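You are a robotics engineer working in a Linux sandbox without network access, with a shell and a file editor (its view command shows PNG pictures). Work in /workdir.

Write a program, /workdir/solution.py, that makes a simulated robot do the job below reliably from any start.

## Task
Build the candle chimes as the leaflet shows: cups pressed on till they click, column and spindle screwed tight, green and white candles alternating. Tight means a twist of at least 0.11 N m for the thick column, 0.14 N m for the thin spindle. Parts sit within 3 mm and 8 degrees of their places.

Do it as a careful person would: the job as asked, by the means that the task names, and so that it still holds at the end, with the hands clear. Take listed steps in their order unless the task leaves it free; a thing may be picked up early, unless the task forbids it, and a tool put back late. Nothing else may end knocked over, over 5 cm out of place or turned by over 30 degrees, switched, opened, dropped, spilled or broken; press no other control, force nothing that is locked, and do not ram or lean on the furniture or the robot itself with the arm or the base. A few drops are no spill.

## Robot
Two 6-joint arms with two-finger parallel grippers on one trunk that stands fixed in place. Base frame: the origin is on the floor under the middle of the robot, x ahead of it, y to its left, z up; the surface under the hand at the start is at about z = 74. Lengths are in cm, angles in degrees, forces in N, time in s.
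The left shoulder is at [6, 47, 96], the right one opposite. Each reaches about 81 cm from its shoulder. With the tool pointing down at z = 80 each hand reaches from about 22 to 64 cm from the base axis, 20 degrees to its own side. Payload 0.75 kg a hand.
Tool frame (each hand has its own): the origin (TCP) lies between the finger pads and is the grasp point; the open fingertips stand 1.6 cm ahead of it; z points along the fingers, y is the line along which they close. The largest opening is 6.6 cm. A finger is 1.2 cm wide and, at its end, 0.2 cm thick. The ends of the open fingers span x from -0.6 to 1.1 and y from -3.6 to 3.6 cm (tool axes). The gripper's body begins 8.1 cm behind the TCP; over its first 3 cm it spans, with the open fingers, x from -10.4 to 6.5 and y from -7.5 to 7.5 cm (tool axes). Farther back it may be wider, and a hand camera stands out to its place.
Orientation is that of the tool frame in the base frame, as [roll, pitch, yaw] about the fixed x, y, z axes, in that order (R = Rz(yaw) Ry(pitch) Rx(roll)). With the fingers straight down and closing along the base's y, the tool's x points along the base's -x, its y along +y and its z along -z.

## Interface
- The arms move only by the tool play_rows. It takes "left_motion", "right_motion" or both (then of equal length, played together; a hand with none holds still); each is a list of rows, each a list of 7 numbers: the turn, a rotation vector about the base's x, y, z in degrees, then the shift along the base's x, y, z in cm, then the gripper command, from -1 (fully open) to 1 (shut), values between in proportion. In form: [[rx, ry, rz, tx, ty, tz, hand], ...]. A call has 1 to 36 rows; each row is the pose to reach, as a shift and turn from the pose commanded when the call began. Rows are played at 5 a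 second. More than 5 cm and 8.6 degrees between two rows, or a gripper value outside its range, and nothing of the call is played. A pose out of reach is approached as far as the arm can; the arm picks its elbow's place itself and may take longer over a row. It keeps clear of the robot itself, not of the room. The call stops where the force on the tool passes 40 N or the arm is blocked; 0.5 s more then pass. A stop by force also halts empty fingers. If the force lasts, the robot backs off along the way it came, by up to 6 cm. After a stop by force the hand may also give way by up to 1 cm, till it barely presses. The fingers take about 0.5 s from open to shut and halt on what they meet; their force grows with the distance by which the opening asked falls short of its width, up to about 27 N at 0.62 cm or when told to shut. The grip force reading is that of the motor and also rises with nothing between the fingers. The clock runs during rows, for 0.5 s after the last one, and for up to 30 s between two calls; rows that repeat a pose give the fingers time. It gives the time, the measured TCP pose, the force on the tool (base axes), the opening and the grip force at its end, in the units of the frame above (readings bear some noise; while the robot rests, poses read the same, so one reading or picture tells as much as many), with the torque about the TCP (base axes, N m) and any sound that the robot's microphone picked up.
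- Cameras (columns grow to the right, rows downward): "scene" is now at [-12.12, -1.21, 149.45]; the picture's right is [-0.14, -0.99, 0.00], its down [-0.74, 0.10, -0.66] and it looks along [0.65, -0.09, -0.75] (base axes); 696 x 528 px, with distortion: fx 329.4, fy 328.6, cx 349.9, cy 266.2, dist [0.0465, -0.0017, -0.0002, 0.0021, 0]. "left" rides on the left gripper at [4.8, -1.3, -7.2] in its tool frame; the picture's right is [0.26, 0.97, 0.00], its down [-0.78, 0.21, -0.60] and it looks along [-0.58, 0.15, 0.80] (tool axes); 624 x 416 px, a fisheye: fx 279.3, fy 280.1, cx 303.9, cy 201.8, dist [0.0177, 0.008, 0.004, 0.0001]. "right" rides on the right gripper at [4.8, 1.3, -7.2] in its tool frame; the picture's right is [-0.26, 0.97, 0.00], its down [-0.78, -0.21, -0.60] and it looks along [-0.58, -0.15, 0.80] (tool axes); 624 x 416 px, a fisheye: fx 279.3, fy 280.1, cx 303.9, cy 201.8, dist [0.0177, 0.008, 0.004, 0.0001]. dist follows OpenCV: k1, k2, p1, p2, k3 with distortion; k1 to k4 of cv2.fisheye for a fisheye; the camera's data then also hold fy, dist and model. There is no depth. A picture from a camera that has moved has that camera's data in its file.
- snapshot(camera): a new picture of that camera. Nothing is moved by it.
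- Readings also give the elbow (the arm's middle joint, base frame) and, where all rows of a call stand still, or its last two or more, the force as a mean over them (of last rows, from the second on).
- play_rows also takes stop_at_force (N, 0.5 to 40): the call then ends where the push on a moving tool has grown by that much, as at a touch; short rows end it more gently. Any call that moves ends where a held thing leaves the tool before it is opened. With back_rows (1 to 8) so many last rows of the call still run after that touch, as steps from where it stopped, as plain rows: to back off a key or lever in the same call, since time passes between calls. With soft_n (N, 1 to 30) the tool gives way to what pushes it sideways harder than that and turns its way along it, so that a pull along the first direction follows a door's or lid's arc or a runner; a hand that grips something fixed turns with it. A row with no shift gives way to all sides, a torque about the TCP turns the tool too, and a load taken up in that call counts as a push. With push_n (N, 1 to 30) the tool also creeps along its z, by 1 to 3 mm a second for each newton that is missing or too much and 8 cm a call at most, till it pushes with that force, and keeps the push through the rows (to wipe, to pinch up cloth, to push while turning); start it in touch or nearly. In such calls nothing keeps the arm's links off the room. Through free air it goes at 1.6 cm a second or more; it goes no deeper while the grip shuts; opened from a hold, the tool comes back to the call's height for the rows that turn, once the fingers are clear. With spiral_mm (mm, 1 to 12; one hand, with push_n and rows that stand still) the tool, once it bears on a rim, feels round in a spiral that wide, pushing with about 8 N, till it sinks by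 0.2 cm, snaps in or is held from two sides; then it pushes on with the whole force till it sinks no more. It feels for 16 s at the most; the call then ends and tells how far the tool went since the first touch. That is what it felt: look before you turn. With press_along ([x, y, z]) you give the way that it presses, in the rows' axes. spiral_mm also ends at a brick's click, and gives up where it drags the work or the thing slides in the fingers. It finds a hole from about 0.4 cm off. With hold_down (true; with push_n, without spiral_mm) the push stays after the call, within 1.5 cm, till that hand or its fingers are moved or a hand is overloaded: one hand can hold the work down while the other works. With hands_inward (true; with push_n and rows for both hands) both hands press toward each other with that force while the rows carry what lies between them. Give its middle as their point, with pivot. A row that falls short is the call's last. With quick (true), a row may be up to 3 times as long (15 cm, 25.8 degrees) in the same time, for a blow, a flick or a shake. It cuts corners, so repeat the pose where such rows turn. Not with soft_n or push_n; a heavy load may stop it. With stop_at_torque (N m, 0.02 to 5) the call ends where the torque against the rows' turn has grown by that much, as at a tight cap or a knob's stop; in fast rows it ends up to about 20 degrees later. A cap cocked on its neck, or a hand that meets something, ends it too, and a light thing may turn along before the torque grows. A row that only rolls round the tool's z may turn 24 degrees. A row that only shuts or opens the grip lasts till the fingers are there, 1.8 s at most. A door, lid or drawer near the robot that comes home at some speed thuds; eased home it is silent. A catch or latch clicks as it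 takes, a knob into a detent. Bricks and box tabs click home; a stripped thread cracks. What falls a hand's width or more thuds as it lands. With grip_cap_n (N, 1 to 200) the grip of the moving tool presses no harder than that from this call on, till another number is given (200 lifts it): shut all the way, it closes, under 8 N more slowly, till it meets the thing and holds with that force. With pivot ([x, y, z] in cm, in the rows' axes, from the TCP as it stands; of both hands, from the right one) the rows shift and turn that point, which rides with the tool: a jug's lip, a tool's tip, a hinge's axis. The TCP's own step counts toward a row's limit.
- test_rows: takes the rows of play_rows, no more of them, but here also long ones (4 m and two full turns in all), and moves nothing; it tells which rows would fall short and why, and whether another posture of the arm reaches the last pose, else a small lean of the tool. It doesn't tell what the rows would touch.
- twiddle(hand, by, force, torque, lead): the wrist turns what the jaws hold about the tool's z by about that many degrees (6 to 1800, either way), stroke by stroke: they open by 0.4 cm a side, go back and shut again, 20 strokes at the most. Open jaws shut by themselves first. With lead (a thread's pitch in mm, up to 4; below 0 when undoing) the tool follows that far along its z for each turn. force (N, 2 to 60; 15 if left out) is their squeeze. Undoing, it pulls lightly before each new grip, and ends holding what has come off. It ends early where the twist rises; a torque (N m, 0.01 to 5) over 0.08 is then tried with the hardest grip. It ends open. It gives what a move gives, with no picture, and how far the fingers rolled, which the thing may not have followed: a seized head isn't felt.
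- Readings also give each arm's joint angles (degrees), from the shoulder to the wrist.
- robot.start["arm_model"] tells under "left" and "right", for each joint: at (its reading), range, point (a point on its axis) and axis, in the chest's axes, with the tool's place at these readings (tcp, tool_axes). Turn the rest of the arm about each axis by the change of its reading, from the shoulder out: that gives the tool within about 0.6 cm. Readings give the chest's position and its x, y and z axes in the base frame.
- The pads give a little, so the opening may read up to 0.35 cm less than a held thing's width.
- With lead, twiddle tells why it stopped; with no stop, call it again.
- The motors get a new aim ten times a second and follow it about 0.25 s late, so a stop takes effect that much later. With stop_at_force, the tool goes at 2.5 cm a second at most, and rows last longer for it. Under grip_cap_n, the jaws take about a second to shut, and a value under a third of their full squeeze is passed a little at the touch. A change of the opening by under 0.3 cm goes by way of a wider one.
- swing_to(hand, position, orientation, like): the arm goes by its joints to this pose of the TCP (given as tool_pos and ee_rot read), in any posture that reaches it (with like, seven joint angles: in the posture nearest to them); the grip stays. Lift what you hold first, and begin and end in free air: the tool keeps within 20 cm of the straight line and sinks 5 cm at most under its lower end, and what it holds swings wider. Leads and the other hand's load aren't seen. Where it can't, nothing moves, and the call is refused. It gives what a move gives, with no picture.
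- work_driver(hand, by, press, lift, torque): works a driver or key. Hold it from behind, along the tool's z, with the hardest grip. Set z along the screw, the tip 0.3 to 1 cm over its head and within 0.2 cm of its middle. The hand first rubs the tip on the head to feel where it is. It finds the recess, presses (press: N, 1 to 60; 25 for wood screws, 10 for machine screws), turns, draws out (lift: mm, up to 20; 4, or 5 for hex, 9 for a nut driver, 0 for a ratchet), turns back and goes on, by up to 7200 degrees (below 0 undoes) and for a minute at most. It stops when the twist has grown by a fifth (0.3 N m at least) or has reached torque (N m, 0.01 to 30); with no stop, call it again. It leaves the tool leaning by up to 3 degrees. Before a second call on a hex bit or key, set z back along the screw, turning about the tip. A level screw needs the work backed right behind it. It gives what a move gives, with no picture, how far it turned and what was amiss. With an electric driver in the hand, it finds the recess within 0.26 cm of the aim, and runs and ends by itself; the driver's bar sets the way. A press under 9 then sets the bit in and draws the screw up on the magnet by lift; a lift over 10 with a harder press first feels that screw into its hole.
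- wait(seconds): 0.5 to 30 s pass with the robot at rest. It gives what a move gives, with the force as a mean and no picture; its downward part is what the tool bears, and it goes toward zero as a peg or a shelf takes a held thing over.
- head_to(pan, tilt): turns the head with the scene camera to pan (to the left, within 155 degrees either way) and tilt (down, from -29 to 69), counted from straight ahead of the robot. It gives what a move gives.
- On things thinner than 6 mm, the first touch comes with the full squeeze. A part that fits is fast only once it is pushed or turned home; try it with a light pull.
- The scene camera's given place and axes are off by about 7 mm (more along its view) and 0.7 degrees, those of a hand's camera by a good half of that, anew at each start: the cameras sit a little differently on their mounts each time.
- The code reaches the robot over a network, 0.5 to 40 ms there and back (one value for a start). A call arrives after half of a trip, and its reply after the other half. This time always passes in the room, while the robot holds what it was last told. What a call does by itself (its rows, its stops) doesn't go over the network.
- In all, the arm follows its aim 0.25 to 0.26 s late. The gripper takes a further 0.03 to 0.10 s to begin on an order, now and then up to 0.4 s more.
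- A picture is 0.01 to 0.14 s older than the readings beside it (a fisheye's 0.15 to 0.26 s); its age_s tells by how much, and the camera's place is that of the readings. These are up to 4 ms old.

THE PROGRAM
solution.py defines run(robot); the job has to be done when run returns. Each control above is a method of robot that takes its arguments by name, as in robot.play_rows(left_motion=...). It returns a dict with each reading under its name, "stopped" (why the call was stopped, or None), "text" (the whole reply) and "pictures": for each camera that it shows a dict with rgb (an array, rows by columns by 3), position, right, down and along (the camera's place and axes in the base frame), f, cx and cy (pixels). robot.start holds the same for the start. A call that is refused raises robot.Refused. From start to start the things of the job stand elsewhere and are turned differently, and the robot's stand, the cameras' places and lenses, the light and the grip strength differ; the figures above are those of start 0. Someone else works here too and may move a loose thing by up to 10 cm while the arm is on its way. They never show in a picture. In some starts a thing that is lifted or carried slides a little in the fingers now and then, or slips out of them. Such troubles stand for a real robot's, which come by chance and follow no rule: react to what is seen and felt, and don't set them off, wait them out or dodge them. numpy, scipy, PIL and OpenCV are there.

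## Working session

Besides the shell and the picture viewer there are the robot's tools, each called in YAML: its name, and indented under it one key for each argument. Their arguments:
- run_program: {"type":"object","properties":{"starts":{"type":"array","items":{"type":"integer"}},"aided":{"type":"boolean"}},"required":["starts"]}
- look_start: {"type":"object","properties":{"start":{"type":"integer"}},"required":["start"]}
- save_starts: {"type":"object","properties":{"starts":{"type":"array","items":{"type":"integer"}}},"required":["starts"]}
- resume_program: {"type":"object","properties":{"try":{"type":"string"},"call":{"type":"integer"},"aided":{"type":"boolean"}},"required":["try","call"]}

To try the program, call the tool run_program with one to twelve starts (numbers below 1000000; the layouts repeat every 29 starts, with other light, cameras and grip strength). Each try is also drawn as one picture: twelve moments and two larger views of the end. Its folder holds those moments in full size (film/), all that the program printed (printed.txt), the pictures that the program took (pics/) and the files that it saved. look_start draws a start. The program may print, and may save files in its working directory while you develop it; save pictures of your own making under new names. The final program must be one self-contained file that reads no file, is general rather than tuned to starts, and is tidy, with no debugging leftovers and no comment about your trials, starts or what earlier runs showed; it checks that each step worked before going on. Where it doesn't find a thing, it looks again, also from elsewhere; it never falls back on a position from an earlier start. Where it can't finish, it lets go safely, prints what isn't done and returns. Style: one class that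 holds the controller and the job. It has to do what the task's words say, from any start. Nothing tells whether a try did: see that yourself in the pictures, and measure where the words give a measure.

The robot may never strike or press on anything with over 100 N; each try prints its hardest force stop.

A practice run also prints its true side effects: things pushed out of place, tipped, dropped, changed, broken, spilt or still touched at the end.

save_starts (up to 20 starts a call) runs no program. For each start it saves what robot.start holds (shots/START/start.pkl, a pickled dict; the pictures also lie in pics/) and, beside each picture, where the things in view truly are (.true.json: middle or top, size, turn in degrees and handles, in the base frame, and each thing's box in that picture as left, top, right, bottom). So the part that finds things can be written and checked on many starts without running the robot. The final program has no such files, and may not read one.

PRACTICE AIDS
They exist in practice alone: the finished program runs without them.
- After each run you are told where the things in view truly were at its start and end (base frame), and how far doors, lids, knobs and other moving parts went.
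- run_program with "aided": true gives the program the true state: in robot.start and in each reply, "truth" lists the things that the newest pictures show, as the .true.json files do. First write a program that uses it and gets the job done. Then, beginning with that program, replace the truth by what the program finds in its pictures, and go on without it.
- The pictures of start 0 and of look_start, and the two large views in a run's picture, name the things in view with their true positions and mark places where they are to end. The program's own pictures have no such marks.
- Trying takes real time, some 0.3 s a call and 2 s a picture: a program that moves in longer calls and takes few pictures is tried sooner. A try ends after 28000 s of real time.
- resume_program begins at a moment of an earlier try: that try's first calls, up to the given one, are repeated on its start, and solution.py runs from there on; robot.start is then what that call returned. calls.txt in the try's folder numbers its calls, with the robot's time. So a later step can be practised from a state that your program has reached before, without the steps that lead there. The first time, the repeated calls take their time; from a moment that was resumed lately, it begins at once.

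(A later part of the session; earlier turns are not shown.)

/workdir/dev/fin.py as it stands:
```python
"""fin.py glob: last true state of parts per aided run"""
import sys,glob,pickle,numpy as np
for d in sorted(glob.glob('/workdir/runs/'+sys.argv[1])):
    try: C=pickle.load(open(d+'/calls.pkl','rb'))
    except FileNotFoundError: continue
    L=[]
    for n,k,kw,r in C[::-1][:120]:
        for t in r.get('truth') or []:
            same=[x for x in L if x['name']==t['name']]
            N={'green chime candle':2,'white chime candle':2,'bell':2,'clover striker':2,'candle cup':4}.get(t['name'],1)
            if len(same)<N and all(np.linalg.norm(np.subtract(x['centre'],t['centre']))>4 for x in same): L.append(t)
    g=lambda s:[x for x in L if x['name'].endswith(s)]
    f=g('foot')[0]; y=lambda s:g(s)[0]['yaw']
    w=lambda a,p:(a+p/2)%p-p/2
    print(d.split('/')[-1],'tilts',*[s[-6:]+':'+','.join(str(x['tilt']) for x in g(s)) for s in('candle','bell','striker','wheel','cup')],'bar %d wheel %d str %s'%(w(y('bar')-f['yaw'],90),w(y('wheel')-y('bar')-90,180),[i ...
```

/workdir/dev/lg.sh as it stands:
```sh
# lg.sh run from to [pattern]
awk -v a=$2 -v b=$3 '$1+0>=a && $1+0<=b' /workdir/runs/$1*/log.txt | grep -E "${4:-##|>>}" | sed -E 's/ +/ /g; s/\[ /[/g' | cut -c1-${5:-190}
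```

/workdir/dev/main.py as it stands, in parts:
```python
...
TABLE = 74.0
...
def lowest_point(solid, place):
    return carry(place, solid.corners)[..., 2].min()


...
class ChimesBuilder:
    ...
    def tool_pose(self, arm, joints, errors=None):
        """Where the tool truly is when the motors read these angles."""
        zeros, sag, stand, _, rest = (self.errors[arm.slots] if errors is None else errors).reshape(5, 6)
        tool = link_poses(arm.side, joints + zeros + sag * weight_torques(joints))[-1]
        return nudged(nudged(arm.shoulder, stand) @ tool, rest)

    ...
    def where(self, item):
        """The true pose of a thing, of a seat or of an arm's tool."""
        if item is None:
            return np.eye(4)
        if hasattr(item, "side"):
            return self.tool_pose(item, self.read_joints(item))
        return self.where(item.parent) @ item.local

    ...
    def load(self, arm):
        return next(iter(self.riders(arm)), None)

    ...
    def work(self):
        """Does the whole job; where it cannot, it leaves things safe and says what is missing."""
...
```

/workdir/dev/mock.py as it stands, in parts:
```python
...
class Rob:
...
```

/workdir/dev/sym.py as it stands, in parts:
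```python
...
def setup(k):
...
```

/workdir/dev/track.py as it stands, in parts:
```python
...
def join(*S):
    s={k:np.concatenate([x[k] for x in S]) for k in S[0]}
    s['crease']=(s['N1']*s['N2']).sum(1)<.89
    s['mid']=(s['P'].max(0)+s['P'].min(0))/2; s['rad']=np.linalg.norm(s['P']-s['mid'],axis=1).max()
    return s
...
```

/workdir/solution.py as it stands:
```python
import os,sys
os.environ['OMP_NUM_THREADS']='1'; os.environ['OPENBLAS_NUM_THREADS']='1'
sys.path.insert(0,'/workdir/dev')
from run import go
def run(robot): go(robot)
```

run_program:
  starts: [520010,520011,520014,520015,520016,520017,520018,520019,520020,520021,520022,520023]
  aided: true

```text
start 520010: the program ran to its end; ended at 1157 s after 672 calls; force stops 0; side effects: none; picture: runs/072_start520010/film.png
truly, at the start (base frame, cm): chimes foot middle [45.1, -4.8, 75.1], turned -81.0 degrees; green chime candle middle [44.0, 36.3, 77.6], turned -73.0 degrees; white chime candle middle [45.4, 31.5, 77.6], turned -73.0 degrees; green chime candle middle [46.9, 26.7, 77.6], turned -73.0 degrees; white chime candle middle [48.3, 22.0, 77.6], turned -73.0 degrees; bell bar middle [22.1, -34.7, 74.9], turned 86.0 degrees; bell middle [30.8, 0.2, 75.3], turned -106.0 degrees; bell middle [27.8, -6.5, 75.3], turned 176.0 degrees; fan wheel middle [50.0, -43.9, 75.7], turned 14.0 degrees; clover striker middle [48.3, -21.0, 79.0], turned -84.0 degrees; clover striker middle [48.9, -27.1, 79.0], turned -84.0 degrees; candle cup middle [30.9, 7.8, 75.4], turned -69.0 degrees; candle cup middle [38.5, 8.4, 75.4], turned 150.0 degrees; candle cup middle [60.2, 11.5, 75.4], turned 171.0 degrees; candle cup middle [30.1, 27.6, 75.4], turned -78.0 degrees; thick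 column middle [33.0, 15.5, 77.8], turned -146.0 degrees
truly, at the end (base frame, cm): chimes foot middle [31.1, -0.1, 75.1], turned -89.0 degrees; green chime candle middle [27.2, 3.5, 79.2], turned 126.0 degrees; white chime candle middle [34.8, 3.7, 79.2], turned 1.0 degrees; green chime candle middle [34.9, -3.7, 79.2], turned 31.0 degrees; white chime candle middle [27.5, -4.0, 79.2], turned 167.0 degrees; bell bar middle [31.0, -0.1, 82.5], turned -85.0 degrees; bell middle [31.4, -4.7, 83.6], turned -152.0 degrees; bell middle [30.7, 4.3, 83.6], turned -163.0 degrees; fan wheel middle [31.1, -0.1, 90.3], turned 3.0 degrees; clover striker middle [24.3, -0.4, 87.8], turned -87.0 degrees; clover striker middle [37.9, 0.2, 87.8], turned -88.0 degrees; candle cup middle [27.5, -3.9, 76.2], turned 53.0 degrees; candle cup middle [34.9, -3.7, 76.2], turned 128.0 degrees; candle cup middle [34.7, 3.7, 76.2], turned -108.0 degrees; candle cup middle [27.3, 3.5, 76.2], turned -82.0 degrees; thick column middle [31.1, -0.1, 79.2], turned -133.0 degrees
198 cup 1 has not gone onto its seat.
672 The chimes are built.
669:striker 672:clear_hands [0.27, 0.25] cpu 168

start 520011: the program ran to its end; ended at 948 s after 539 calls; force stops 0; side effects: none; picture: runs/072_start520011/film.png
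truly, at the start (base frame, cm): chimes foot middle [49.3, -10.8, 75.1], turned -78.0 degrees; green chime candle middle [57.7, 17.6, 77.6], turned -66.0 degrees; white chime candle middle [59.7, 13.0, 77.6], turned -66.0 degrees; green chime candle middle [61.7, 8.5, 77.6], turned -66.0 degrees; white chime candle middle [63.7, 3.9, 77.6], turned -66.0 degrees; bell bar middle [34.3, -23.8, 74.9], turned 172.0 degrees; bell middle [44.4, -34.9, 75.3], turned -52.0 degrees; bell middle [30.6, -31.7, 75.3], turned 153.0 degrees; fan wheel middle [50.3, -48.6, 75.7], turned -102.0 degrees; clover striker middle [61.3, -27.2, 79.0], turned -128.0 degrees; clover striker middle [57.5, -32.0, 79.0], turned -128.0 degrees; candle cup middle [29.7, -13.4, 75.4], turned -126.0 degrees; candle cup middle [49.2, 4.7, 75.4], turned -3.0 degrees; candle cup middle [44.7, 21.9, 75.4], turned 32.0 degrees; candle cup middle [60.9, 28.2, 75.4], turned -5.0 degrees; thick column middle [39.4, 11.0, 77.8], turned 132.0 degrees
truly, at the end (base frame, cm): chimes foot middle [34.6, 1.9, 75.1], turned -80.0 degrees; green chime candle middle [30.3, 4.8, 79.2], turned -5.0 degrees; white chime candle middle [31.5, -2.4, 79.2], turned -35.0 degrees; green chime candle middle [38.9, -1.2, 79.2], turned -154.0 degrees; white chime candle middle [37.6, 6.1, 79.2], turned 174.0 degrees; bell bar middle [34.6, 1.8, 82.5], turned -83.0 degrees; bell middle [35.2, -2.7, 83.6], turned -15.0 degrees; bell middle [34.1, 6.2, 83.6], turned 145.0 degrees; fan wheel middle [34.5, 1.9, 90.3], turned 8.0 degrees; clover striker middle [41.3, 2.9, 87.8], turned -80.0 degrees; clover striker middle [27.7, 0.8, 87.8], turned -82.0 degrees; candle cup middle [31.5, -2.4, 76.2], turned -132.0 degrees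; candle cup middle [38.8, -1.2, 76.2], turned -26.0 degrees; candle cup middle [30.3, 4.9, 76.2], turned -3.0 degrees; candle cup middle [37.6, 6.1, 76.2], turned -86.0 degrees; thick column middle [34.6, 1.9, 79.2], turned -61.0 degrees
539 The chimes are built.
536:striker 539:clear_hands [0.24, 0.33] cpu 132

start 520014: the program ran to its end; ended at 340 s after 159 calls; force stops 0; side effects: chime cup0 on the floor; picture: runs/072_start520014/film.png
truly, at the start (base frame, cm): chimes foot middle [50.7, -1.3, 75.1], turned -18.0 degrees; green chime candle middle [53.3, 29.9, 77.6], turned -80.0 degrees; white chime candle middle [54.2, 25.0, 77.6], turned -80.0 degrees; green chime candle middle [55.1, 20.1, 77.6], turned -80.0 degrees; white chime candle middle [56.0, 15.2, 77.6], turned -80.0 degrees; bell bar middle [45.5, -43.8, 74.9], turned -113.0 degrees; bell middle [30.4, -21.4, 75.3], turned 152.0 degrees; bell middle [55.8, -37.5, 75.3], turned -14.0 degrees; fan wheel middle [32.4, -43.5, 75.7], turned 177.0 degrees; clover striker middle [46.4, -17.1, 79.0], turned -73.0 degrees; clover striker middle [48.1, -22.9, 79.0], turned -73.0 degrees; candle cup middle [30.0, -27.8, 75.4], turned -110.0 degrees; candle cup middle [37.3, 17.5, 75.4], turned 177.0 degrees; candle cup middle [31.0, -2.8, 75.4], turned 177.0 degrees; candle cup middle [33.8, 25.5, 75.4], turned 62.0 degrees; thick column middle [37.2, 7.6, 77.8], turned -29.0 degrees
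truly, at the end (base frame, cm): chimes foot middle [31.3, 1.3, 75.1], turned -20.0 degrees; green chime candle middle [53.3, 29.9, 77.6], turned -80.0 degrees; white chime candle middle [54.2, 25.0, 77.6], turned -80.0 degrees; green chime candle middle [55.1, 20.1, 77.6], turned -80.0 degrees; white chime candle middle [56.0, 15.2, 77.6], turned -80.0 degrees; bell bar middle [45.5, -43.8, 74.9], turned -113.0 degrees; bell middle [30.4, -21.4, 75.3], turned 152.0 degrees; bell middle [55.8, -37.5, 75.3], turned -14.0 degrees; fan wheel middle [32.4, -43.5, 75.7], turned 177.0 degrees; clover striker middle [46.4, -17.1, 79.0], turned -73.0 degrees; clover striker middle [48.1, -22.9, 79.0], turned -73.0 degrees; candle cup middle [46.3, -85.2, 1.4], turned -87.0 degrees; candle cup middle [26.5, -1.0, 76.2], turned 155.0 degrees; candle cup middle [33.5, -3.5, 76.2], turned 108.0 degrees; candle cup middle [36.0, 3.5, 76.2], turned 36.0 degrees; thick column middle [28.8, 18.3, 77.8], turned -29.0 degrees
136 cup 4 has left the fingers.
156 Cannot go on: no hand can bring cup 4 to its seat.
159 Not done: cup 4, column 1, bar 1, spindle 1, bell 1, bell 2, candle 1,
126:cup 159:clear_hands [] cpu 59

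start 520015: the program ran to its end; ended at 1127 s after 641 calls; force stops 0; side effects: none; picture: runs/072_start520015/film.png
truly, at the start (base frame, cm): chimes foot middle [37.7, -7.5, 75.1], turned 170.0 degrees; green chime candle middle [62.7, 21.3, 77.6], turned -91.0 degrees; white chime candle middle [62.6, 16.3, 77.6], turned -91.0 degrees; green chime candle middle [62.5, 11.3, 77.6], turned -91.0 degrees; white chime candle middle [62.4, 6.3, 77.6], turned -91.0 degrees; bell bar middle [24.3, -23.1, 74.9], turned -104.0 degrees; bell middle [62.3, -6.8, 75.3], turned 38.0 degrees; bell middle [34.0, -31.8, 75.3], turned -130.0 degrees; fan wheel middle [54.8, -52.1, 75.7], turned 128.0 degrees; clover striker middle [49.7, -29.1, 79.0], turned -58.0 degrees; clover striker middle [52.9, -34.4, 79.0], turned -58.0 degrees; candle cup middle [33.9, 7.6, 75.4], turned -13.0 degrees; candle cup middle [34.7, 19.0, 75.4], turned 56.0 degrees; candle cup middle [48.1, 25.9, 75.4], turned -26.0 degrees; candle cup middle [47.7, 11.9, 75.4], turned -54.0 degrees; thick column middle [42.9, 34.3, 77.8], turned -114.0 degrees
truly, at the end (base frame, cm): chimes foot middle [29.8, 0.5, 75.1], turned 179.0 degrees; green chime candle middle [26.1, 4.2, 79.2], turned -45.0 degrees; white chime candle middle [33.6, 4.1, 79.2], turned 121.0 degrees; green chime candle middle [33.5, -3.2, 79.2], turned 150.0 degrees; white chime candle middle [26.0, -3.2, 79.2], turned -81.0 degrees; bell bar middle [29.8, 0.4, 82.5], turned 93.0 degrees; bell middle [29.6, 4.9, 83.6], turned 90.0 degrees; bell middle [30.0, -4.0, 83.6], turned -175.0 degrees; fan wheel middle [29.8, 0.5, 90.3], turned 177.0 degrees; clover striker middle [36.6, 0.1, 87.8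], turned 88.0 degrees; clover striker middle [22.9, 0.8, 87.8], turned 88.0 degrees; candle cup middle [26.1, 4.2, 76.2], turned -6.0 degrees; candle cup middle [26.1, -3.2, 76.2], turned 63.0 degrees; candle cup middle [33.5, 4.2, 76.2], turned -54.0 degrees; candle cup middle [33.5, -3.2, 76.2], turned -74.0 degrees; thick column middle [29.8, 0.5, 79.2], turned -117.0 degrees
641 The chimes are built.
638:striker 641:clear_hands [0.36, 0.39] cpu 171

start 520016: the program ran to its end; ended at 979 s after 575 calls; force stops 0; side effects: none; picture: runs/072_start520016/film.png
truly, at the start (base frame, cm): chimes foot middle [43.4, -4.6, 75.1], turned -98.0 degrees; green chime candle middle [48.5, 33.7, 77.6], turned -112.0 degrees; white chime candle middle [46.7, 29.1, 77.6], turned -112.0 degrees; green chime candle middle [44.8, 24.5, 77.6], turned -112.0 degrees; white chime candle middle [43.0, 19.8, 77.6], turned -112.0 degrees; bell bar middle [31.1, -35.9, 74.9], turned 103.0 degrees; bell middle [45.9, -31.4, 75.3], turned -83.0 degrees; bell middle [58.1, -6.6, 75.3], turned -127.0 degrees; fan wheel middle [45.9, -51.0, 75.7], turned 174.0 degrees; clover striker middle [51.4, -18.7, 79.0], turned -75.0 degrees; clover striker middle [52.9, -24.6, 79.0], turned -75.0 degrees; candle cup middle [26.6, -9.9, 75.4], turned 107.0 degrees; candle cup middle [57.1, 0.3, 75.4], turned -152.0 degrees; candle cup middle [24.7, 17.8, 75.4], turned 126.0 degrees; candle cup middle [33.6, 11.7, 75.4], turned 38.0 degrees; thick column middle [54.5, 35.1, 77.8], turned -167.0 degrees
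truly, at the end (base frame, cm): chimes foot middle [31.1, 1.2, 75.1], turned -103.0 degrees; green chime candle middle [28.3, 5.6, 79.2], turned 46.0 degrees; white chime candle middle [35.6, 3.9, 79.2], turned 47.0 degrees; green chime candle middle [33.9, -3.3, 79.2], turned 2.0 degrees; white chime candle middle [26.6, -1.6, 79.2], turned 31.0 degrees; bell bar middle [31.2, 1.2, 82.5], turned 80.0 degrees; bell middle [32.0, 5.7, 83.6], turned 111.0 degrees; bell middle [30.4, -3.3, 83.6], turned -85.0 degrees; fan wheel middle [31.1, 1.2, 90.3], turned -14.0 degrees; clover striker middle [37.7, -0.5, 87.8], turned -106.0 degrees; clover striker middle [24.3, 2.9, 87.8], turned -103.0 degrees; candle cup middle [33.9, -3.3, 76.2], turned 97.0 degrees; candle cup middle [28.4, 5.7, 76.2], turned 40.0 degrees; candle cup middle [35.6, 3.9, 76.2], turned 129.0 degrees; candle cup middle [26.7, -1.5, 76.2], turned 23.0 degrees; thick column middle [31.1, 1.2, 79.2], turned 88.0 degrees
575 The chimes are built.
572:striker 575:clear_hands [0.23, 0.35] cpu 146

start 520017: the program ran to its end; ended at 902 s after 529 calls; force stops 0; side effects: none; picture: runs/072_start520017/film.png
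truly, at the start (base frame, cm): chimes foot middle [33.2, -5.0, 75.1], turned -56.0 degrees; green chime candle middle [41.4, 27.7, 77.6], turned -112.0 degrees; white chime candle middle [39.5, 23.0, 77.6], turned -112.0 degrees; green chime candle middle [37.6, 18.4, 77.6], turned -112.0 degrees; white chime candle middle [35.8, 13.8, 77.6], turned -112.0 degrees; bell bar middle [35.3, -34.7, 76.0], turned 148.0 degrees; bell middle [26.1, -31.4, 75.3], turned -82.0 degrees; bell middle [23.3, -46.2, 75.3], turned -164.0 degrees; fan wheel middle [42.5, -55.1, 75.7], turned 84.0 degrees; clover striker middle [49.0, -16.8, 79.0], turned -84.0 degrees; clover striker middle [49.6, -22.8, 79.0], turned -84.0 degrees; candle cup middle [52.5, 26.7, 75.4], turned -18.0 degrees; candle cup middle [50.8, 39.7, 75.4], turned 127.0 degrees; candle cup middle [29.4, 11.6, 75.4], turned 151.0 degrees; candle cup middle [21.3, 12.1, 75.4], turned 22.0 degrees; thick column middle [56.4, 17.0, 77.8], turned -156.0 degrees
truly, at the end (base frame, cm): chimes foot middle [31.2, -0.4, 75.1], turned -55.0 degrees; green chime candle middle [26.1, 0.5, 79.2], turned 110.0 degrees; white chime candle middle [32.2, 4.7, 79.2], turned -10.0 degrees; green chime candle middle [36.4, -1.2, 79.2], turned 154.0 degrees; white chime candle middle [30.4, -5.5, 79.2], turned 155.0 degrees; bell bar middle [31.2, -0.3, 82.5], turned 128.0 degrees; bell middle [34.1, -3.8, 83.6], turned -134.0 degrees; bell middle [28.5, 3.3, 83.6], turned 8.0 degrees; fan wheel middle [31.2, -0.4, 90.3], turned -146.0 degrees; clover striker middle [36.8, 3.4, 87.8], turned -54.0 degrees; clover striker middle [25.4, -4.3, 87.8], turned -56.0 degrees; candle cup middle [26.1, 0.5, 76.2], turned -102.0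 degrees; candle cup middle [32.1, 4.8, 76.2], turned 71.0 degrees; candle cup middle [30.3, -5.5, 76.2], turned 134.0 degrees; candle cup middle [36.4, -1.3, 76.2], turned 117.0 degrees; thick column middle [31.2, -0.4, 79.2], turned 119.0 degrees
197 bar 1 has left the fingers.
529 The chimes are built.
526:striker 529:clear_hands [0.34, 0.24] cpu 132

start 520018: the program ran to its end; ended at 1034 s after 594 calls; force stops 0; side effects: none; picture: runs/072_start520018/film.png
truly, at the start (base frame, cm): chimes foot middle [57.3, -4.1, 75.1], turned -87.0 degrees; green chime candle middle [67.8, 27.2, 77.6], turned -119.0 degrees; white chime candle middle [65.4, 22.8, 77.6], turned -119.0 degrees; green chime candle middle [63.0, 18.4, 77.6], turned -119.0 degrees; white chime candle middle [60.6, 14.0, 77.6], turned -119.0 degrees; bell bar middle [45.3, -44.6, 74.9], turned 33.0 degrees; bell middle [36.4, -31.7, 75.3], turned 128.0 degrees; bell middle [37.4, -20.6, 75.3], turned 93.0 degrees; fan wheel middle [59.4, -46.7, 75.7], turned 94.0 degrees; clover striker middle [59.7, -23.5, 79.0], turned -66.0 degrees; clover striker middle [62.1, -29.1, 79.0], turned -66.0 degrees; candle cup middle [62.9, 36.8, 75.4], turned 166.0 degrees; candle cup middle [35.9, 17.6, 75.4], turned 116.0 degrees; candle cup middle [44.0, 4.5, 75.4], turned 179.0 degrees; candle cup middle [52.0, 13.1, 75.4], turned -35.0 degrees; thick column middle [51.0, 20.8, 77.8], turned 166.0 degrees
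truly, at the end (base frame, cm): chimes foot middle [37.8, 5.1, 75.1], turned -95.0 degrees; green chime candle middle [34.3, 9.1, 79.2], turned -81.0 degrees; white chime candle middle [41.8, 8.4, 79.2], turned 85.0 degrees; green chime candle middle [41.2, 1.1, 79.2], turned 115.0 degrees; white chime candle middle [33.7, 1.7, 79.2], turned -111.0 degrees; bell bar middle [37.8, 5.0, 82.5], turned 88.0 degrees; bell middle [38.0, 9.5, 83.6], turned 68.0 degrees; bell middle [37.7, 0.6, 83.6], turned 91.0 degrees; fan wheel middle [37.7, 5.1, 90.3], turned 174.0 degrees; clover striker middle [44.5, 4.5, 87.8], turned -95.0 degrees; clover striker middle [30.9, 5.8, 87.8], turned 84.0 degrees; candle cup middle [41.8, 8.5, 76.2], turned 112.0 degrees; candle cup middle [33.7, 1.8, 76.2], turned 95.0 degrees; candle cup middle [34.4, 9.1, 76.2], turned -179.0 degrees; candle cup middle [41.1, 1.1, 76.2], turned -56.0 degrees; thick column middle [37.8, 5.1, 79.2], turned -69.0 degrees
594 The chimes are built.
591:striker 594:clear_hands [0.31, 0.45] cpu 145

start 520019: the program ran to its end; ended at 1106 s after 614 calls; force stops 0; side effects: none; picture: runs/072_start520019/film.png
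truly, at the start (base frame, cm): chimes foot middle [45.6, 7.4, 75.1], turned -79.0 degrees; green chime candle middle [49.1, 37.3, 77.6], turned -94.0 degrees; white chime candle middle [48.7, 32.3, 77.6], turned -94.0 degrees; green chime candle middle [48.4, 27.4, 77.6], turned -94.0 degrees; white chime candle middle [48.1, 22.4, 77.6], turned -94.0 degrees; bell bar middle [64.2, 5.7, 74.9], turned -143.0 degrees; bell middle [28.1, -4.9, 75.3], turned 62.0 degrees; bell middle [42.9, -35.4, 75.3], turned -124.0 degrees; fan wheel middle [64.6, -33.4, 75.7], turned 109.0 degrees; clover striker middle [53.8, -7.8, 79.0], turned -64.0 degrees; clover striker middle [56.4, -13.3, 79.0], turned -64.0 degrees; candle cup middle [63.3, 44.5, 75.4], turned -47.0 degrees; candle cup middle [37.9, 32.3, 75.4], turned -5.0 degrees; candle cup middle [59.4, 31.7, 75.4], turned -121.0 degrees; candle cup middle [56.1, 25.9, 75.4], turned 124.0 degrees; thick column middle [41.5, 44.1, 77.8], turned 15.0 degrees
truly, at the end (base frame, cm): chimes foot middle [32.8, 4.5, 75.1], turned -79.0 degrees; green chime candle middle [37.1, 1.6, 79.2], turned 11.0 degrees; white chime candle middle [29.8, 0.1, 79.2], turned 55.0 degrees; green chime candle middle [28.5, 7.4, 79.2], turned 100.0 degrees; white chime candle middle [35.7, 8.9, 79.2], turned 131.0 degrees; bell bar middle [32.7, 4.6, 82.5], turned 104.0 degrees; bell middle [31.6, 8.9, 83.6], turned 46.0 degrees; bell middle [33.7, 0.2, 83.6], turned 27.0 degrees; fan wheel middle [32.8, 4.5, 90.3], turned -168.0 degrees; clover striker middle [39.5, 6.0, 87.8], turned -80.0 degrees; clover striker middle [26.0, 3.1, 87.8], turned -78.0 degrees; candle cup middle [29.8, 0.2, 76.2], turned -110.0 degrees; candle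 cup middle [35.7, 8.8, 76.2], turned -37.0 degrees; candle cup middle [28.4, 7.5, 76.2], turned 90.0 degrees; thick column middle [32.8, 4.5, 79.2], turned 110.0 degrees; thin spindle middle [32.8, 4.5, 86.5], turned 89.0 degrees
63 foot 1 is not where it was.
434 candle 2 has not gone onto its seat.
597 striker 1 has shifted.
614 The chimes are built.
611:striker 614:clear_hands [0.31, 0.35] cpu 158

start 520020: the program ran to its end; ended at 1182 s after 688 calls; force stops 1, the hardest at 40 N; side effects: none; picture: runs/072_start520020/film.png
truly, at the start (base frame, cm): chimes foot middle [44.0, -17.6, 75.1], turned 62.0 degrees; green chime candle middle [42.6, 11.6, 77.6], turned -82.0 degrees; white chime candle middle [43.3, 6.6, 77.6], turned -82.0 degrees; green chime candle middle [44.0, 1.7, 77.6], turned -82.0 degrees; white chime candle middle [44.7, -3.3, 77.6], turned -82.0 degrees; bell bar middle [27.0, -41.9, 75.6], turned 159.0 degrees; bell middle [28.5, -56.6, 75.3], turned -89.0 degrees; bell middle [28.2, -50.1, 75.3], turned -19.0 degrees; fan wheel middle [55.8, -57.2, 75.7], turned -20.0 degrees; clover striker middle [50.0, -34.2, 79.0], turned -106.0 degrees; clover striker middle [48.3, -40.1, 79.0], turned -106.0 degrees; candle cup middle [28.8, 23.3, 75.4], turned -95.0 degrees; candle cup middle [53.1, -0.9, 75.4], turned 45.0 degrees; candle cup middle [21.9, -11.6, 75.4], turned 71.0 degrees; candle cup middle [25.8, 4.3, 75.4], turned -91.0 degrees; thick column middle [37.0, 24.6, 77.8], turned -86.0 degrees
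truly, at the end (base frame, cm): chimes foot middle [31.4, 0.7, 75.1], turned 57.0 degrees; green chime candle middle [36.6, 1.9, 79.2], turned 117.0 degrees; white chime candle middle [30.4, 5.9, 79.2], turned -153.0 degrees; green chime candle middle [26.4, -0.4, 79.2], turned -78.0 degrees; white chime candle middle [32.6, -4.4, 79.2], turned -108.0 degrees; bell bar middle [31.4, 0.8, 82.5], turned -29.0 degrees; bell middle [35.4, -1.4, 83.6], turned 84.0 degrees; bell middle [27.4, 2.9, 83.6], turned -104.0 degrees; fan wheel middle [31.4, 0.8, 90.3], turned 58.0 degrees; clover striker middle [35.1, 6.7, 87.8], turned -32.0 degrees; clover striker middle [27.8, -5.0, 87.8], turned -32.0 degrees; candle cup middle [26.3, -0.4, 76.2], turned -100.0 degrees; candle cup middle [36.6, 1.9, 76.2], turned -77.0 degrees; candle cup middle [30.3, 5.9, 76.2], turned -41.0 degrees; candle cup middle [32.6, -4.4, 76.2], turned -63.0 degrees; thick column middle [31.4, 0.7, 79.2], turned 140.0 degrees
93 foot 1 is not where it was.
688 The chimes are built.
685:striker 688:clear_hands [0.29, 0.35] cpu 167

start 520021: the program ran to its end; ended at 940 s after 551 calls; force stops 0; side effects: none; picture: runs/072_start520021/film.png
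truly, at the start (base frame, cm): chimes foot middle [48.2, -11.4, 75.1], turned -167.0 degrees; green chime candle middle [46.7, 22.0, 77.6], turned -127.0 degrees; white chime candle middle [43.7, 18.0, 77.6], turned -127.0 degrees; green chime candle middle [40.8, 13.9, 77.6], turned -127.0 degrees; white chime candle middle [37.8, 9.9, 77.6], turned -127.0 degrees; bell bar middle [23.0, -40.5, 74.9], turned 99.0 degrees; bell middle [24.1, -22.3, 75.3], turned -111.0 degrees; bell middle [30.8, -44.9, 75.3], turned -11.0 degrees; fan wheel middle [52.4, -50.5, 75.7], turned -173.0 degrees; clover striker middle [57.3, -27.9, 79.0], turned -106.0 degrees; clover striker middle [55.5, -33.8, 79.0], turned -106.0 degrees; candle cup middle [32.7, -0.5, 75.4], turned 122.0 degrees; candle cup middle [62.2, 27.4, 75.4], turned 113.0 degrees; candle cup middle [52.2, 21.0, 75.4], turned -96.0 degrees; candle cup middle [30.9, 22.1, 75.4], turned 41.0 degrees; thick column middle [27.7, 14.7, 77.8], turned -34.0 degrees
truly, at the end (base frame, cm): chimes foot middle [31.5, 0.5, 75.1], turned -170.0 degrees; green chime candle middle [27.2, 3.4, 79.2], turned -5.0 degrees; white chime candle middle [34.4, 4.8, 79.2], turned -35.0 degrees; green chime candle middle [35.8, -2.5, 79.2], turned 130.0 degrees; white chime candle middle [28.5, -3.8, 79.2], turned -95.0 degrees; bell bar middle [31.6, 0.4, 82.5], turned 103.0 degrees; bell middle [32.7, -3.9, 83.6], turned -174.0 degrees; bell middle [30.6, 4.8, 83.6], turned 165.0 degrees; fan wheel middle [31.6, 0.5, 90.3], turned 13.0 degrees; clover striker middle [38.4, 2.1, 87.8], turned -76.0 degrees; clover striker middle [24.9, -1.0, 87.8], turned -78.0 degrees; candle cup middle [28.5, -3.8, 76.2], turned 126.0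 degrees; candle cup middle [34.5, 4.8, 76.2], turned 51.0 degrees; candle cup middle [27.2, 3.4, 76.2], turned -134.0 degrees; candle cup middle [35.8, -2.5, 76.2], turned 21.0 degrees; thick column middle [31.5, 0.5, 79.2], turned 166.0 degrees
551 The chimes are built.
548:striker 551:clear_hands [0.31, 0.27] cpu 151

start 520022: the program ran to its end; ended at 1032 s after 592 calls; force stops 0; side effects: none; picture: runs/072_start520022/film.png
truly, at the start (base frame, cm): chimes foot middle [25.4, 19.8, 75.1], turned -27.0 degrees; green chime candle middle [50.0, 38.1, 77.6], turned -81.0 degrees; white chime candle middle [50.8, 33.2, 77.6], turned -81.0 degrees; green chime candle middle [51.6, 28.3, 77.6], turned -81.0 degrees; white chime candle middle [52.4, 23.3, 77.6], turned -81.0 degrees; bell bar middle [27.8, -7.7, 74.9], turned 5.0 degrees; bell middle [22.3, -34.5, 75.3], turned 53.0 degrees; bell middle [31.6, -29.0, 75.3], turned 30.0 degrees; fan wheel middle [49.8, -33.9, 75.7], turned -163.0 degrees; clover striker middle [49.0, -5.2, 79.0], turned -72.0 degrees; clover striker middle [50.7, -11.0, 79.0], turned -72.0 degrees; candle cup middle [27.1, 3.0, 75.4], turned 169.0 degrees; candle cup middle [44.0, 36.6, 75.4], turned 149.0 degrees; candle cup middle [24.8, 41.9, 75.4], turned -96.0 degrees; candle cup middle [42.9, 21.3, 75.4], turned -47.0 degrees; thick column middle [21.9, 35.0, 77.8], turned 45.0 degrees
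truly, at the end (base frame, cm): chimes foot middle [31.3, 3.5, 75.1], turned -30.0 degrees; green chime candle middle [26.3, 2.0, 79.2], turned 16.0 degrees; white chime candle middle [32.7, -1.6, 79.2], turned -179.0 degrees; green chime candle middle [36.4, 4.9, 79.2], turned -89.0 degrees; white chime candle middle [30.0, 8.6, 79.2], turned 150.0 degrees; bell bar middle [31.3, 3.5, 82.5], turned -26.0 degrees; bell middle [35.3, 1.5, 83.6], turned 12.0 degrees; bell middle [27.3, 5.5, 83.6], turned -131.0 degrees; fan wheel middle [31.3, 3.5, 90.3], turned -119.0 degrees; clover striker middle [27.9, -2.6, 87.8], turned -30.0 degrees; clover striker middle [34.6, 9.4, 87.8], turned -30.0 degrees; candle cup middle [29.9, 8.5, 76.2], turned -172.0 degrees; candle cup middle [26.3, 2.1, 76.2], turned 115.0 degrees; candle cup middle [32.7, -1.5, 76.2], turned -79.0 degrees; candle cup middle [36.4, 4.9, 76.2], turned -68.0 degrees; thick column middle [31.3, 3.5, 79.2], turned -39.0 degrees
66 cup 4 is not where it was.
592 The chimes are built.
589:striker 592:clear_hands [0.39, 0.33] cpu 148

start 520023: the program ran to its end; ended at 983 s after 573 calls; force stops 0; side effects: none; picture: runs/072_start520023/film.png
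truly, at the start (base frame, cm): chimes foot middle [52.1, 3.0, 75.1], turned 167.0 degrees; green chime candle middle [55.2, 30.9, 77.6], turned -91.0 degrees; white chime candle middle [55.2, 25.9, 77.6], turned -91.0 degrees; green chime candle middle [55.1, 20.9, 77.6], turned -91.0 degrees; white chime candle middle [55.0, 15.9, 77.6], turned -91.0 degrees; bell bar middle [62.8, -34.6, 74.9], turned -47.0 degrees; bell middle [35.3, -15.6, 75.3], turned 164.0 degrees; bell middle [36.7, -7.3, 75.3], turned 63.0 degrees; fan wheel middle [47.8, -43.9, 75.7], turned -64.0 degrees; clover striker middle [51.7, -20.1, 79.0], turned -54.0 degrees; clover striker middle [55.3, -25.0, 79.0], turned -54.0 degrees; candle cup middle [44.8, 17.2, 75.4], turned -120.0 degrees; candle cup middle [38.3, 28.9, 75.4], turned -69.0 degrees; candle cup middle [35.1, 22.8, 75.4], turned -84.0 degrees; candle cup middle [34.6, 7.6, 75.4], turned 36.0 degrees; thick column middle [58.1, 38.0, 77.8], turned 71.0 degrees
truly, at the end (base frame, cm): chimes foot middle [34.1, 5.9, 75.1], turned 169.0 degrees; green chime candle middle [37.1, 1.5, 79.2], turned 109.0 degrees; white chime candle middle [29.8, 3.0, 79.2], turned -11.0 degrees; green chime candle middle [31.2, 10.2, 79.2], turned -56.0 degrees; white chime candle middle [38.5, 8.8, 79.2], turned 79.0 degrees; bell bar middle [34.1, 5.9, 82.5], turned 82.0 degrees; bell middle [33.5, 1.5, 83.6], turned -173.0 degrees; bell middle [34.8, 10.3, 83.6], turned 40.0 degrees; fan wheel middle [34.2, 5.9, 90.3], turned -12.0 degrees; clover striker middle [40.9, 4.4, 87.8], turned 80.0 degrees; clover striker middle [27.5, 7.2, 87.8], turned 78.0 degrees; candle cup middle [38.5, 8.8, 76.2], turned -131.0 degrees; candle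 cup middle [29.8, 3.0, 76.2], turned -96.0 degrees; candle cup middle [31.2, 10.2, 76.2], turned -96.0 degrees; candle cup middle [37.1, 1.6, 76.2], turned 41.0 degrees; thick column middle [34.1, 5.9, 79.2], turned 111.0 degrees
217 bar 1 is not where it was.
573 The chimes are built.
570:striker 573:clear_hands [0.27, 0.41] cpu 148
```

```bash
cd /workdir; cp dev/final_070.py solution.py; python3 dev/fin.py '072_*'
```

```text
072_start520010 tilts candle:0,0,0,0 bell:0,0 triker:0,0 wheel:0 cup:0,0,0,0 bar 4 wheel -2 str [-2, -3]
072_start520011 tilts candle:0,0,0,0 bell:0,0 triker:0,0 wheel:0 cup:0,0,0,0 bar -3 wheel 1 str [3, 1]
072_start520014 tilts candle:0,0,0,0 bell:0,0 triker:1,1 wheel:0 cup:65,0,0,0 bar -3 wheel 20 str [40, 40]
072_start520015 tilts candle:0,0,0,0 bell:0,0 triker:0,0 wheel:0 cup:0,0,0,0 bar 4 wheel -6 str [-5, -5]
072_start520016 tilts candle:0,0,0,0 bell:0,0 triker:0,0 wheel:0 cup:0,0,0,0 bar 3 wheel -4 str [-6, -3]
072_start520017 tilts candle:0,0,0,0 bell:0,0 triker:0,0 wheel:0 cup:0,0,0,0 bar 3 wheel -4 str [-2, -4]
072_start520018 tilts candle:0,0,0,0 bell:0,0 triker:0,0 wheel:0 cup:0,0,0,0 bar 3 wheel -4 str [-3, -4]
072_start520019 tilts candle:0,0,0,0 bell:0,0 triker:0,0 wheel:0 cup:0,0,0,0 bar 3 wheel -2 str [-4, -2]
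072_start520020 tilts candle:0,0,0,0 bell:0,0 triker:0,0 wheel:0 cup:0,0,0,0 bar 4 wheel -3 str [-3, -3]
072_start520021 tilts candle:0,0,0,0 bell:0,0 triker:0,0 wheel:0 cup:0,0,0,0 bar 3 wheel 0 str [1, -1]
072_start520022 tilts candle:0,0,0,0 bell:0,0 triker:0,0 wheel:0 cup:0,0,0,0 bar 4 wheel -3 str [-4, -4]
072_start520023 tilts candle:0,0,0,0 bell:0,0 triker:0,0 wheel:0 cup:0,0,0,0 bar 3 wheel -4 str [-2, -4]
```

```bash
cd /workdir; sh dev/lg.sh 072_start520014 126 160 '##|>>' | cut -c1-230 | head -50; python3 - <<'EOF'
import pickle,numpy as np
C=pickle.load(open('/workdir/runs/072_start520014/calls.pkl','rb'))
for n,k,kw,r in C:
    if 132<=n<=146:
        T=[ (t['centre'],t['tilt']) for t in r.get('truth') or [] if t['name']=='candle cup' and abs(t['centre'][2]-76.2)>.15]
        print(n,k,len(kw.get('right_motion',kw.get('left_motion',[]))),r['time'],r['right_tool_pos'],r['right_opening'],T,r.get('heard'))
EOF
```

```text
126 ## left [0. 0. 0.01] cup 1 est [36.05 3.22 76.21] yaw 70.1 lean 0.0 | true [36.0, 3.5, 76.2] 36.0 0 t=251
126 ## take right cup 4 tilt 10 w 2.0 [41.21 15.13 136.22 -13.79 22.18 56.07] t=251
133 ## taken 1.93 [-0.04 -0.13 -0.01 -0.06 -0.01 -0.03] t=269
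135 ## picked 1.93 [0.21 0.06 -0.01 -0.06 -0. -0.06] t=270
135 ## lower cup 4 on foot 1 t=270
136 >> ['heard: thud, thud', 'stopped in row 18 (right hand): the held thing left the tool; the commanded pose is now the measured one']
136 ## lose cup 4 est [33.04 -4.26 85.96] yaw 27.0 lean 1.5 | true [33.5, -3.5, 76.2] 108.0 0 t=275
136 ## SAY Trying again: cup 4 has left the fingers.
141 ## sight 0s t=281
144 ## sight 1s cup[80. -38.]104 t=293
146 ## lose cup 4 est [79.17 -36.1 75.76] yaw -53.3 lean 63.1 | true [33.5, -3.5, 76.2] 108.0 0 t=299
148 ## sight 0s cup[78. -34.]66 t=306
152 ## lose cup 4 est [78.44 -33.66 75.39] yaw 130.0 lean 104.0 | true [33.5, -3.5, 76.2] 108.0 0 t=315
154 ## sight 1s cup[79. -37.]66 t=321
156 ## SAY Cannot go on: no hand can bring cup 4 to its seat.
159 ## SAY Not done: cup 4, column 1, bar 1, spindle 1, bell 1, bell 2, candle 1, candle 2, candle 3, candle 4, wheel 1, striker 1, striker 2.
132 play_rows 5 267.8 [29.93, -28.35, 77.28] 3.53 [([30.0, -27.8, 75.4], 0)] None
133 play_rows 2 268.7 [29.94, -28.32, 77.28] 1.93 [([30.0, -27.8, 75.4], 1)] None
134 play_rows 6 270.4 [29.81, -28.25, 79.88] 1.93 [([29.9, -27.9, 78.0], 1)] NoneTraceback (most recent call last):
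  File "<stdin>", line 6, in <module>
KeyError: 'time'
```

```bash
cd /workdir; grep -n ">>" runs/072_start520020/log.txt | grep -i "force\|stop" | cut -c1-260 | head; sh dev/lg.sh 072_start520020 60 125 '##' | cut -c1-200 | head -40
```

```text
395:187   >> ['heard: snap', 'stopped in row 12 (right hand): the force on the tool passed its limit at 40 N (the readings are from after the stop); the commanded pose is now the measured one']
511:258   >> ['stopped in row 6 (left hand): the torque grew by the amount asked; the commanded pose is now the measured one']
731:387   >> ['stopped in row 7 (right hand): the torque grew by the amount asked; the commanded pose is now the measured one']
62 ## taken 2.04 [-0.05 0.09 0.05 -0.06 -0.07 0.04] t=151
64 ## picked 2.04 [0.4 -0.24 0.06 -0.09 -0.03 0.01] t=153
64 ## lower cup 4 on [45. -14.] t=153
67 ## lowered True [0.04 -0.09 0.11] F [-10.4, -9.5, 9.0] [39.86 44.84 76.86 0.47 58.97 -109.19] t=160
71 ## left [0.06 0. 0. ] cup 4 est [45.06 -14. 75.4 ] yaw 0.0 lean 0.0 | true [45.1, -14.3, 75.4] -121.0 0 t=164
71 ## take right foot 1 tilt 0 w 0.53 [57.4 39.87 87.19 1.13 53.16 -109.57] t=164
78 ## taken 0.54 [0.26 -0.03 -0.11 -0.03 -0.01 -0.16] t=176
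83 ## take right cup 4 tilt 0 w 2.0 [39.76 44.63 77.26 1.18 58.2 -109.6 ] t=184
89 ## taken 2.04 [-0.09 -0.15 -0.01 -0.11 0. 0.03] t=194
91 ## picked 2.04 [0.72 -0.76 -0.01 -0.11 -0.04 -0.02] t=196
91 ## lower cup 4 on foot 1 t=196
93 ## lose foot 1 est [31.74 1.4 75.1 ] yaw 61.0 lean 0.0 | true [32.2, 7.8, 75.1] 61.0 0 t=200
93 ## SAY Trying again: foot 1 is not where it was.
96 ## sight 0s foot[32. 8.]0 t=214
98 ## lower cup 4 on foot 1 t=217
107 ## lowered True [-0.04 -0.04 -0.06] F [-12.5, -23.7, 12.7] [60.81 56.03 53.16 0.33 70.75 -150.2 ] t=239
111 ## left [-0. -0.01 0.01] cup 4 est [33.57 3.01 76.21] yaw 62.0 lean 0.2 | true [33.6, 2.8, 76.2] -59.0 0 t=242
111 ## take left cup 2 tilt 0 w 2.0 [44.96 20.08 125.26 4.48 34.07 0.06] t=242
118 ## taken 2.04 [-0.03 0.43 0.18 0.02 -0.02 -0.02] t=260
120 ## picked 2.04 [-0.15 -0.52 0.18 -0. 0.01 -0.07] t=262
120 ## lower cup 2 on foot 1 t=262
```

```bash
cd /workdir; cat dev/drop2.py; cat dev/mock.py; grep -h -B1 "has left the fingers" runs/0[4-7]*/log.txt | grep "lose" | awk '{print $4,$7,$8,$9,$10}' | head -50
```

```text
from run import *
import run
class Drop(R):
    @property
    def kinds(s): return [('cup','column','bell','striker'),('cup','bar','candle','wheel'),('spindle','candle','striker'),('bell','candle','striker','wheel')][int(round(s.robot.start['left_tool_pos'][0]*100))%4]
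    def rummage(s,v,t):
        t0=time.process_time(); super().rummage(v,t); s.note_('rummage %.0fs'%(time.process_time()-t0),t.found,s.cmp(t))
    def lower(s,arm,t,seat):
        d=s.__dict__.setdefault('dropped',[]); rng=np.random.default_rng(s.robot.n)
        if t.kind in s.kinds and d.count(t.kind)<(2 if t.kind=='cup' else 1) and seat.parent:
            g=SimpleNamespace(pose=inverse(t.local),width=s.opening(arm)); e,turn=s.best_turn(arm,g,seat,s.obstacles(t),{})
            if e<np.inf:
                d.append(t.kind); goal=s.where(seat)@pose(EZ*(seat.entry+2.5+rng.uniform(0,3)),EZ*turn)@g.pose
                w=unit((s.where(arm)-goal)[:3,3]*[1,1,0]); goal=pose(w*rng.uniform(0,5))@goal
                s.travel(arm,goal)
                arm.opening=g.width+1.2; s.play(arm,[arm.aim]*2); s.rise(arm,4); s.grip(arm,0); print('NODROP')
        return super().lower(arm,t,seat)
def go(robot,ck=None,**k): run.go(robot,ck,limit=3500,cls=Drop,**k)
"""kinematic mock: smoke test of all code paths"""
from sym import *
class Rob:
    class Refused(Exception): pass
    def __init__(r,s): r.s=s; r.start=s.reading; r.rd=dict(s.reading); r.cmd={a.name:inverse(a.shoulder)@s.read_pose(a) for a in s.arms}; r.n=0; r.strokes=0; r.rd['time']=0; r.T={}
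    def set(r,a,aim,way):
        q=aim+r.s.trail(a,aim,way); T=a.shoulder@link_poses(a.side,q)[-1]
        r.rd[a.name+'_tool_pos']=T[:3,3]; r.rd[a.name+'_ee_rot']=[heading((T[2,2],T[2,1])),-np.degrees(np.arcsin(T[2,0])),heading(T[:2,0])]
    def swing_to(r,hand,position,orientation,like):
        a=r.s.arms[hand=='right']; aim=np.delete(like,2); r.cmd[hand]=link_poses(a.side,aim)[-1]; r.set(a,aim,0); r.rd.update(stopped=None,heard=None,text=''); r.rd['time']+=1; return dict(r.rd)
    def play_rows(r,left_motion=None,right_motion=None,**o):
        a=r.s.arms[left_motion is None]; M=np.array(left_motion or right_motion); assert 0<len(M)<=36 and abs(M[:,6]).max()<=1; base=last=r.cmd[a.name]; r.n+=1
        for m in M:
            T=nudged(base,m[:6]); d=twist_between(last,T); z=abs(d[:3]@T[:3,2]); n=np.linalg.norm(d[:3])
            assert np.linalg.norm(d[3:])<5 and (n<8.6 or (n-z<.01 and n<24 and np.linalg.norm(d[3:])<.01)),d; last=T
        r.cmd[a.name]=last; aim=solve_joints(a.side,last); q=r.s.read_joints(a); t0=r.s.trail(a,aim,0); dr=t0-r.s.trail(a,aim,1)
        r.set(a,aim,np.clip((aim+t0-q)/dr,-1,1)); r.rd.update(stopped=None,heard=None,text=''); dt=.5+.2*len(M); r.rd['time']+=dt
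        f=sys._getframe(2); k=[]
        while f and len(k)<4: k.append(f.f_code.co_name); f=f.f_back
        k=next((x for x in ('park','cross','settle','roll','grip','rise','line') if x in k),'x'); r.T[k]=r.T.get(k,0)+dt
        w=(1-M[-1,6])*3.3; r.rd[a.name+'_opening']=w if w>.01 else r.s.w
        L=r.s.load(a)
        if L and L.kind=='cup' and M[-1,5]<-1: r.rd['heard']='snap'
        if o.get('stop_at_torque',1)<.4:
            r.strokes+=1
            if r.strokes in(7,22): r.rd['stopped']='torque'
        elif 'stop_at_torque' in o:
            b=next(t for t in r.s.kit if t.kind=='bar'); b.local=b.local@spin(EZ,-(heading(b.local[:2,0])%90))
        r.rd[a.name+'_ft_torque']=[0,0,.4*(sys._getframe(3).f_code.co_name=='tighten')]
        return dict(r.rd)
    def snapshot(r,camera): r.n+=1; return r.start
class Mock(ChimesBuilder):
    def survey(s):
        for a in s.arms: s.park(a,49)
        s.visit(s.middle(s.foot)); return True
    def take(s,arm,t,g): s.w=g.width; super().take(arm,t,g); s.o.append(f"{t.kind[:3]}{arm.name[0].upper()}{g.tilt}")
    def match(s,view,item,solid,place,others,tries=3):
        e=outline(view,solid,place,others)
        return e and SimpleNamespace(good=True,weight=1,moved=0,score=1-abs(place-s.where(item)).sum()*.01,surprise=0,edges=e,pose=place)
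    def learn(s,view,fit): return fit
if __name__=='__main__':
  import main
  for k in map(int,sys.argv[1:]):
    s=setup(k); s.__class__=Mock; s.robot=Rob(s); t0=time.time()
    main.wax_colour=lambda v,f: next(t.material for t in s.things if np.allclose(s.where(t),f.pose))
    try: s.work()
    except LookupError as e: s.o.append('FAIL '+repr(e))
    print(k,'%.0fs'%(time.time()-t0),'sim %.0f'%s.reading['time'],'calls',s.robot.n,{k:round(v) for k,v in s.robot.T.items()},' '.join(s.o),flush=True)
bell [30.59 -7.78 77.98] yaw
bell [ 35.99 -14.68 92.22]
cup [29.71 16.81 78.95] yaw
cup [32.26 9.53 78.9 ]
cup [38.94 28.94 77.7 ]
cup [ 33.69 -19.73 86.8
cup [31.04 -6.27 84.7 ]
cup [30.06 -4.39 83.69] yaw
column [29.98 -3.33 89.24] yaw
bell [31.41 2.57 93.41] yaw
bell [33.56 -6.5 92.55] yaw
candle [29.62 -3.49 90.32] yaw
wheel [32.57 -1.45 99.11] yaw
bell [32.46 -2.44 91.86] yaw
cup [30.72 -2.73 85.71] yaw
cup [27.13 -3.45 85.79] yaw
cup [39.34 6.9 85.97] yaw
cup [35.06 10.22 85.86] yaw
cup [35.67 6. 78.91] yaw
cup [33.76 17.93 77.8 ]
bar [33.73 4.19 91.8 ]
candle [36.9 4.42 89.45] yaw
wheel [ 33.51 -2.12 101.01]
cup [37.22 -0.26 86.38] yaw
cup [37.46 -0.29 87.07] yaw
column [33.87 1.51 87.91] yaw
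bell [31.93 4.71 93.93] yaw
bell [39.85 -1.2 91.67] yaw
candle [42.69 3.65 89.29] yaw
wheel [ 37.83 4.53 101.37]
cup [64.31 29.29 78. ]
bar [ 26.84 -33.4 82.3
candle [45.32 19.94 83.49] yaw
striker [ 53.18 -38.4 84.7
bar [ 34.85 -23.72 82.28]
bar [ 33.66 -26.31 82.88]
candle [50.38 29.66 85.27] yaw
striker [ 48.06 -34.23 88.09]
bar [ 24.66 -23.8 81.69]
striker [ 53.36 -38.48 84.77]
bar [ 35.04 -23.72 82.23]
cup [26.64 31.14 78.26] yaw
bar [43.34 12.04 80.46] yaw
cup [30.93 18.54 80.38] yaw
cup [28.62 27.67 77.88] yaw
bell [45.49 1.95 91.19] yaw
bell [ 44.62 -34.93 77.97]
cup [37.04 4.37 78.53] yaw
cup [41.09 27.97 77.86] yaw
cup [34.12 11.63 77.48] yaw
```

```bash
cd /workdir/dev; nproc; cat > t38.py <<'EOF'
from mock import *
import main
class M(Mock):
    def follow(s,arm,path,*a,**k):
        L=s.load(arm)
        if L and sys._getframe(1).f_code.co_name=='cross':
            h=[lowest_point(L.shape,s.tool_pose(arm,q)@L.local)-TABLE for q in path]
            s.H.append('%s n%d mean %.1f max %.1f (%.1f>%.1f)'%(L.kind[:3],len(h),np.mean(h),max(h),h[0],h[-1]))
        return super().follow(arm,path,*a,**k)
k=int(sys.argv[1]); s=setup(k); s.__class__=M; s.H=[]; s.robot=Rob(s)
main.wax_colour=lambda v,f: next(t.material for t in s.things if np.allclose(s.where(t),f.pose))
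s.work(); print(k,'sim %.0f'%s.reading['time'],' | '.join(s.H))
EOF
for k in 15 3 11; do OMP_NUM_THREADS=1 python3 t38.py $k & done; wait
```

```text
2
The chimes are built.
15 sim 726 cup n20 mean 8.3 max 9.5 (3.5>2.0) | col n11 mean 2.3 max 2.5 (2.5>2.0) | cup n14 mean 4.0 max 4.2 (4.0>3.6) | cup n21 mean 5.6 max 6.0 (5.5>3.6) | cup n13 mean 4.0 max 4.0 (4.0>3.6) | cup n20 mean 9.1 max 10.3 (4.0>3.6) | col n21 mean 6.8 max 7.4 (4.0>4.2) | bar n35 mean 11.4 max 11.9 (5.5>11.0) | spi n14 mean 10.9 max 11.6 (5.5>11.0) | bel n30 mean 17.3 max 20.2 (4.0>11.4) | bel n31 mean 14.7 max 16.0 (4.0>11.4) | can n25 mean 11.8 max 12.9 (6.9>5.6) | can n31 mean 16.5 max 18.9 (6.9>5.6) | can n25 mean 10.4 max 11.9 (5.4>5.6) | can n25 mean 10.6 max 11.4 (5.4>5.6) | whe n38 mean 17.8 max 18.9 (6.0>18.8) | str n21 mean 17.5 max 19.2 (7.0>17.5) | str n22 mean 17.1 max 19.0 (7.0>17.4)
The chimes are built.
3 sim 799 cup n5 mean 2.2 max 2.4 (2.4>2.0) | cup n6 mean 2.2 max 2.4 (2.4>2.0) | bar n25 mean 5.1 max 5.5 (5.0>2.0) | cup n13 mean 4.0 max 4.2 (4.0>3.6) | cup n13 mean 4.0 max 4.1 (4.0>3.6) | cup n11 mean 4.0 max 4.1 (4.0>3.6) | cup n25 mean 8.5 max 9.5 (3.5>2.0) | cup n11 mean 4.0 max 4.1 (4.0>3.6) | col n27 mean 6.8 max 7.0 (4.0>4.2) | bar n23 mean 11.4 max 12.1 (5.5>11.0) | spi n27 mean 11.8 max 13.1 (5.5>11.0) | bel n24 mean 2.3 max 2.5 (2.5>2.0) | bel n24 mean 16.8 max 19.8 (4.0>11.4) | bel n35 mean 15.2 max 16.6 (4.0>11.4) | can n24 mean 12.6 max 14.4 (5.4>5.6) | can n16 mean 11.3 max 13.3 (6.9>5.6) | can n34 mean 12.9 max 14.4 (5.4>5.6) | can n19 mean 10.4 max 12.2 (5.4>5.6) | whe n44 mean 17.8 max 18.8 (6.0>18.8) | str n36 mean 19.5 max 20.5 (8.5>17.4) | str n33 mean 18.1 max 19.1 (7.0>17.4)
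The chimes are built.
11 sim 750 cup n27 mean 10.5 max 12.4 (5.0>2.0) | cup n7 mean 2.2 max 2.5 (2.5>2.0) | bel n15 mean 3.4 max 3.5 (3.5>2.0) | cup n20 mean 10.4 max 12.1 (5.5>3.6) | cup n12 mean 4.0 max 4.1 (4.0>3.6) | cup n18 mean 9.0 max 10.5 (4.0>3.6) | cup n17 mean 4.0 max 4.0 (4.0>3.6) | col n16 mean 6.7 max 7.2 (4.0>4.2) | bar n35 mean 11.5 max 13.9 (3.5>2.0) | bar n13 mean 10.8 max 11.6 (5.5>11.0) | spi n20 mean 11.2 max 12.0 (5.5>11.0) | bel n26 mean 16.8 max 19.5 (4.0>11.4) | bel n24 mean 15.8 max 17.5 (5.5>11.4) | can n29 mean 16.3 max 18.9 (6.9>5.6) | can n24 mean 12.0 max 13.9 (6.9>5.6) | can n41 mean 12.2 max 13.4 (6.9>5.6) | can n27 mean 10.9 max 12.4 (5.4>5.6) | whe n40 mean 18.2 max 19.5 (4.5>18.8) | str n27 mean 17.7 max 19.0 (7.0>17.5) | str n23 mean 19.0 max 24.8 (8.5>17.5)
```

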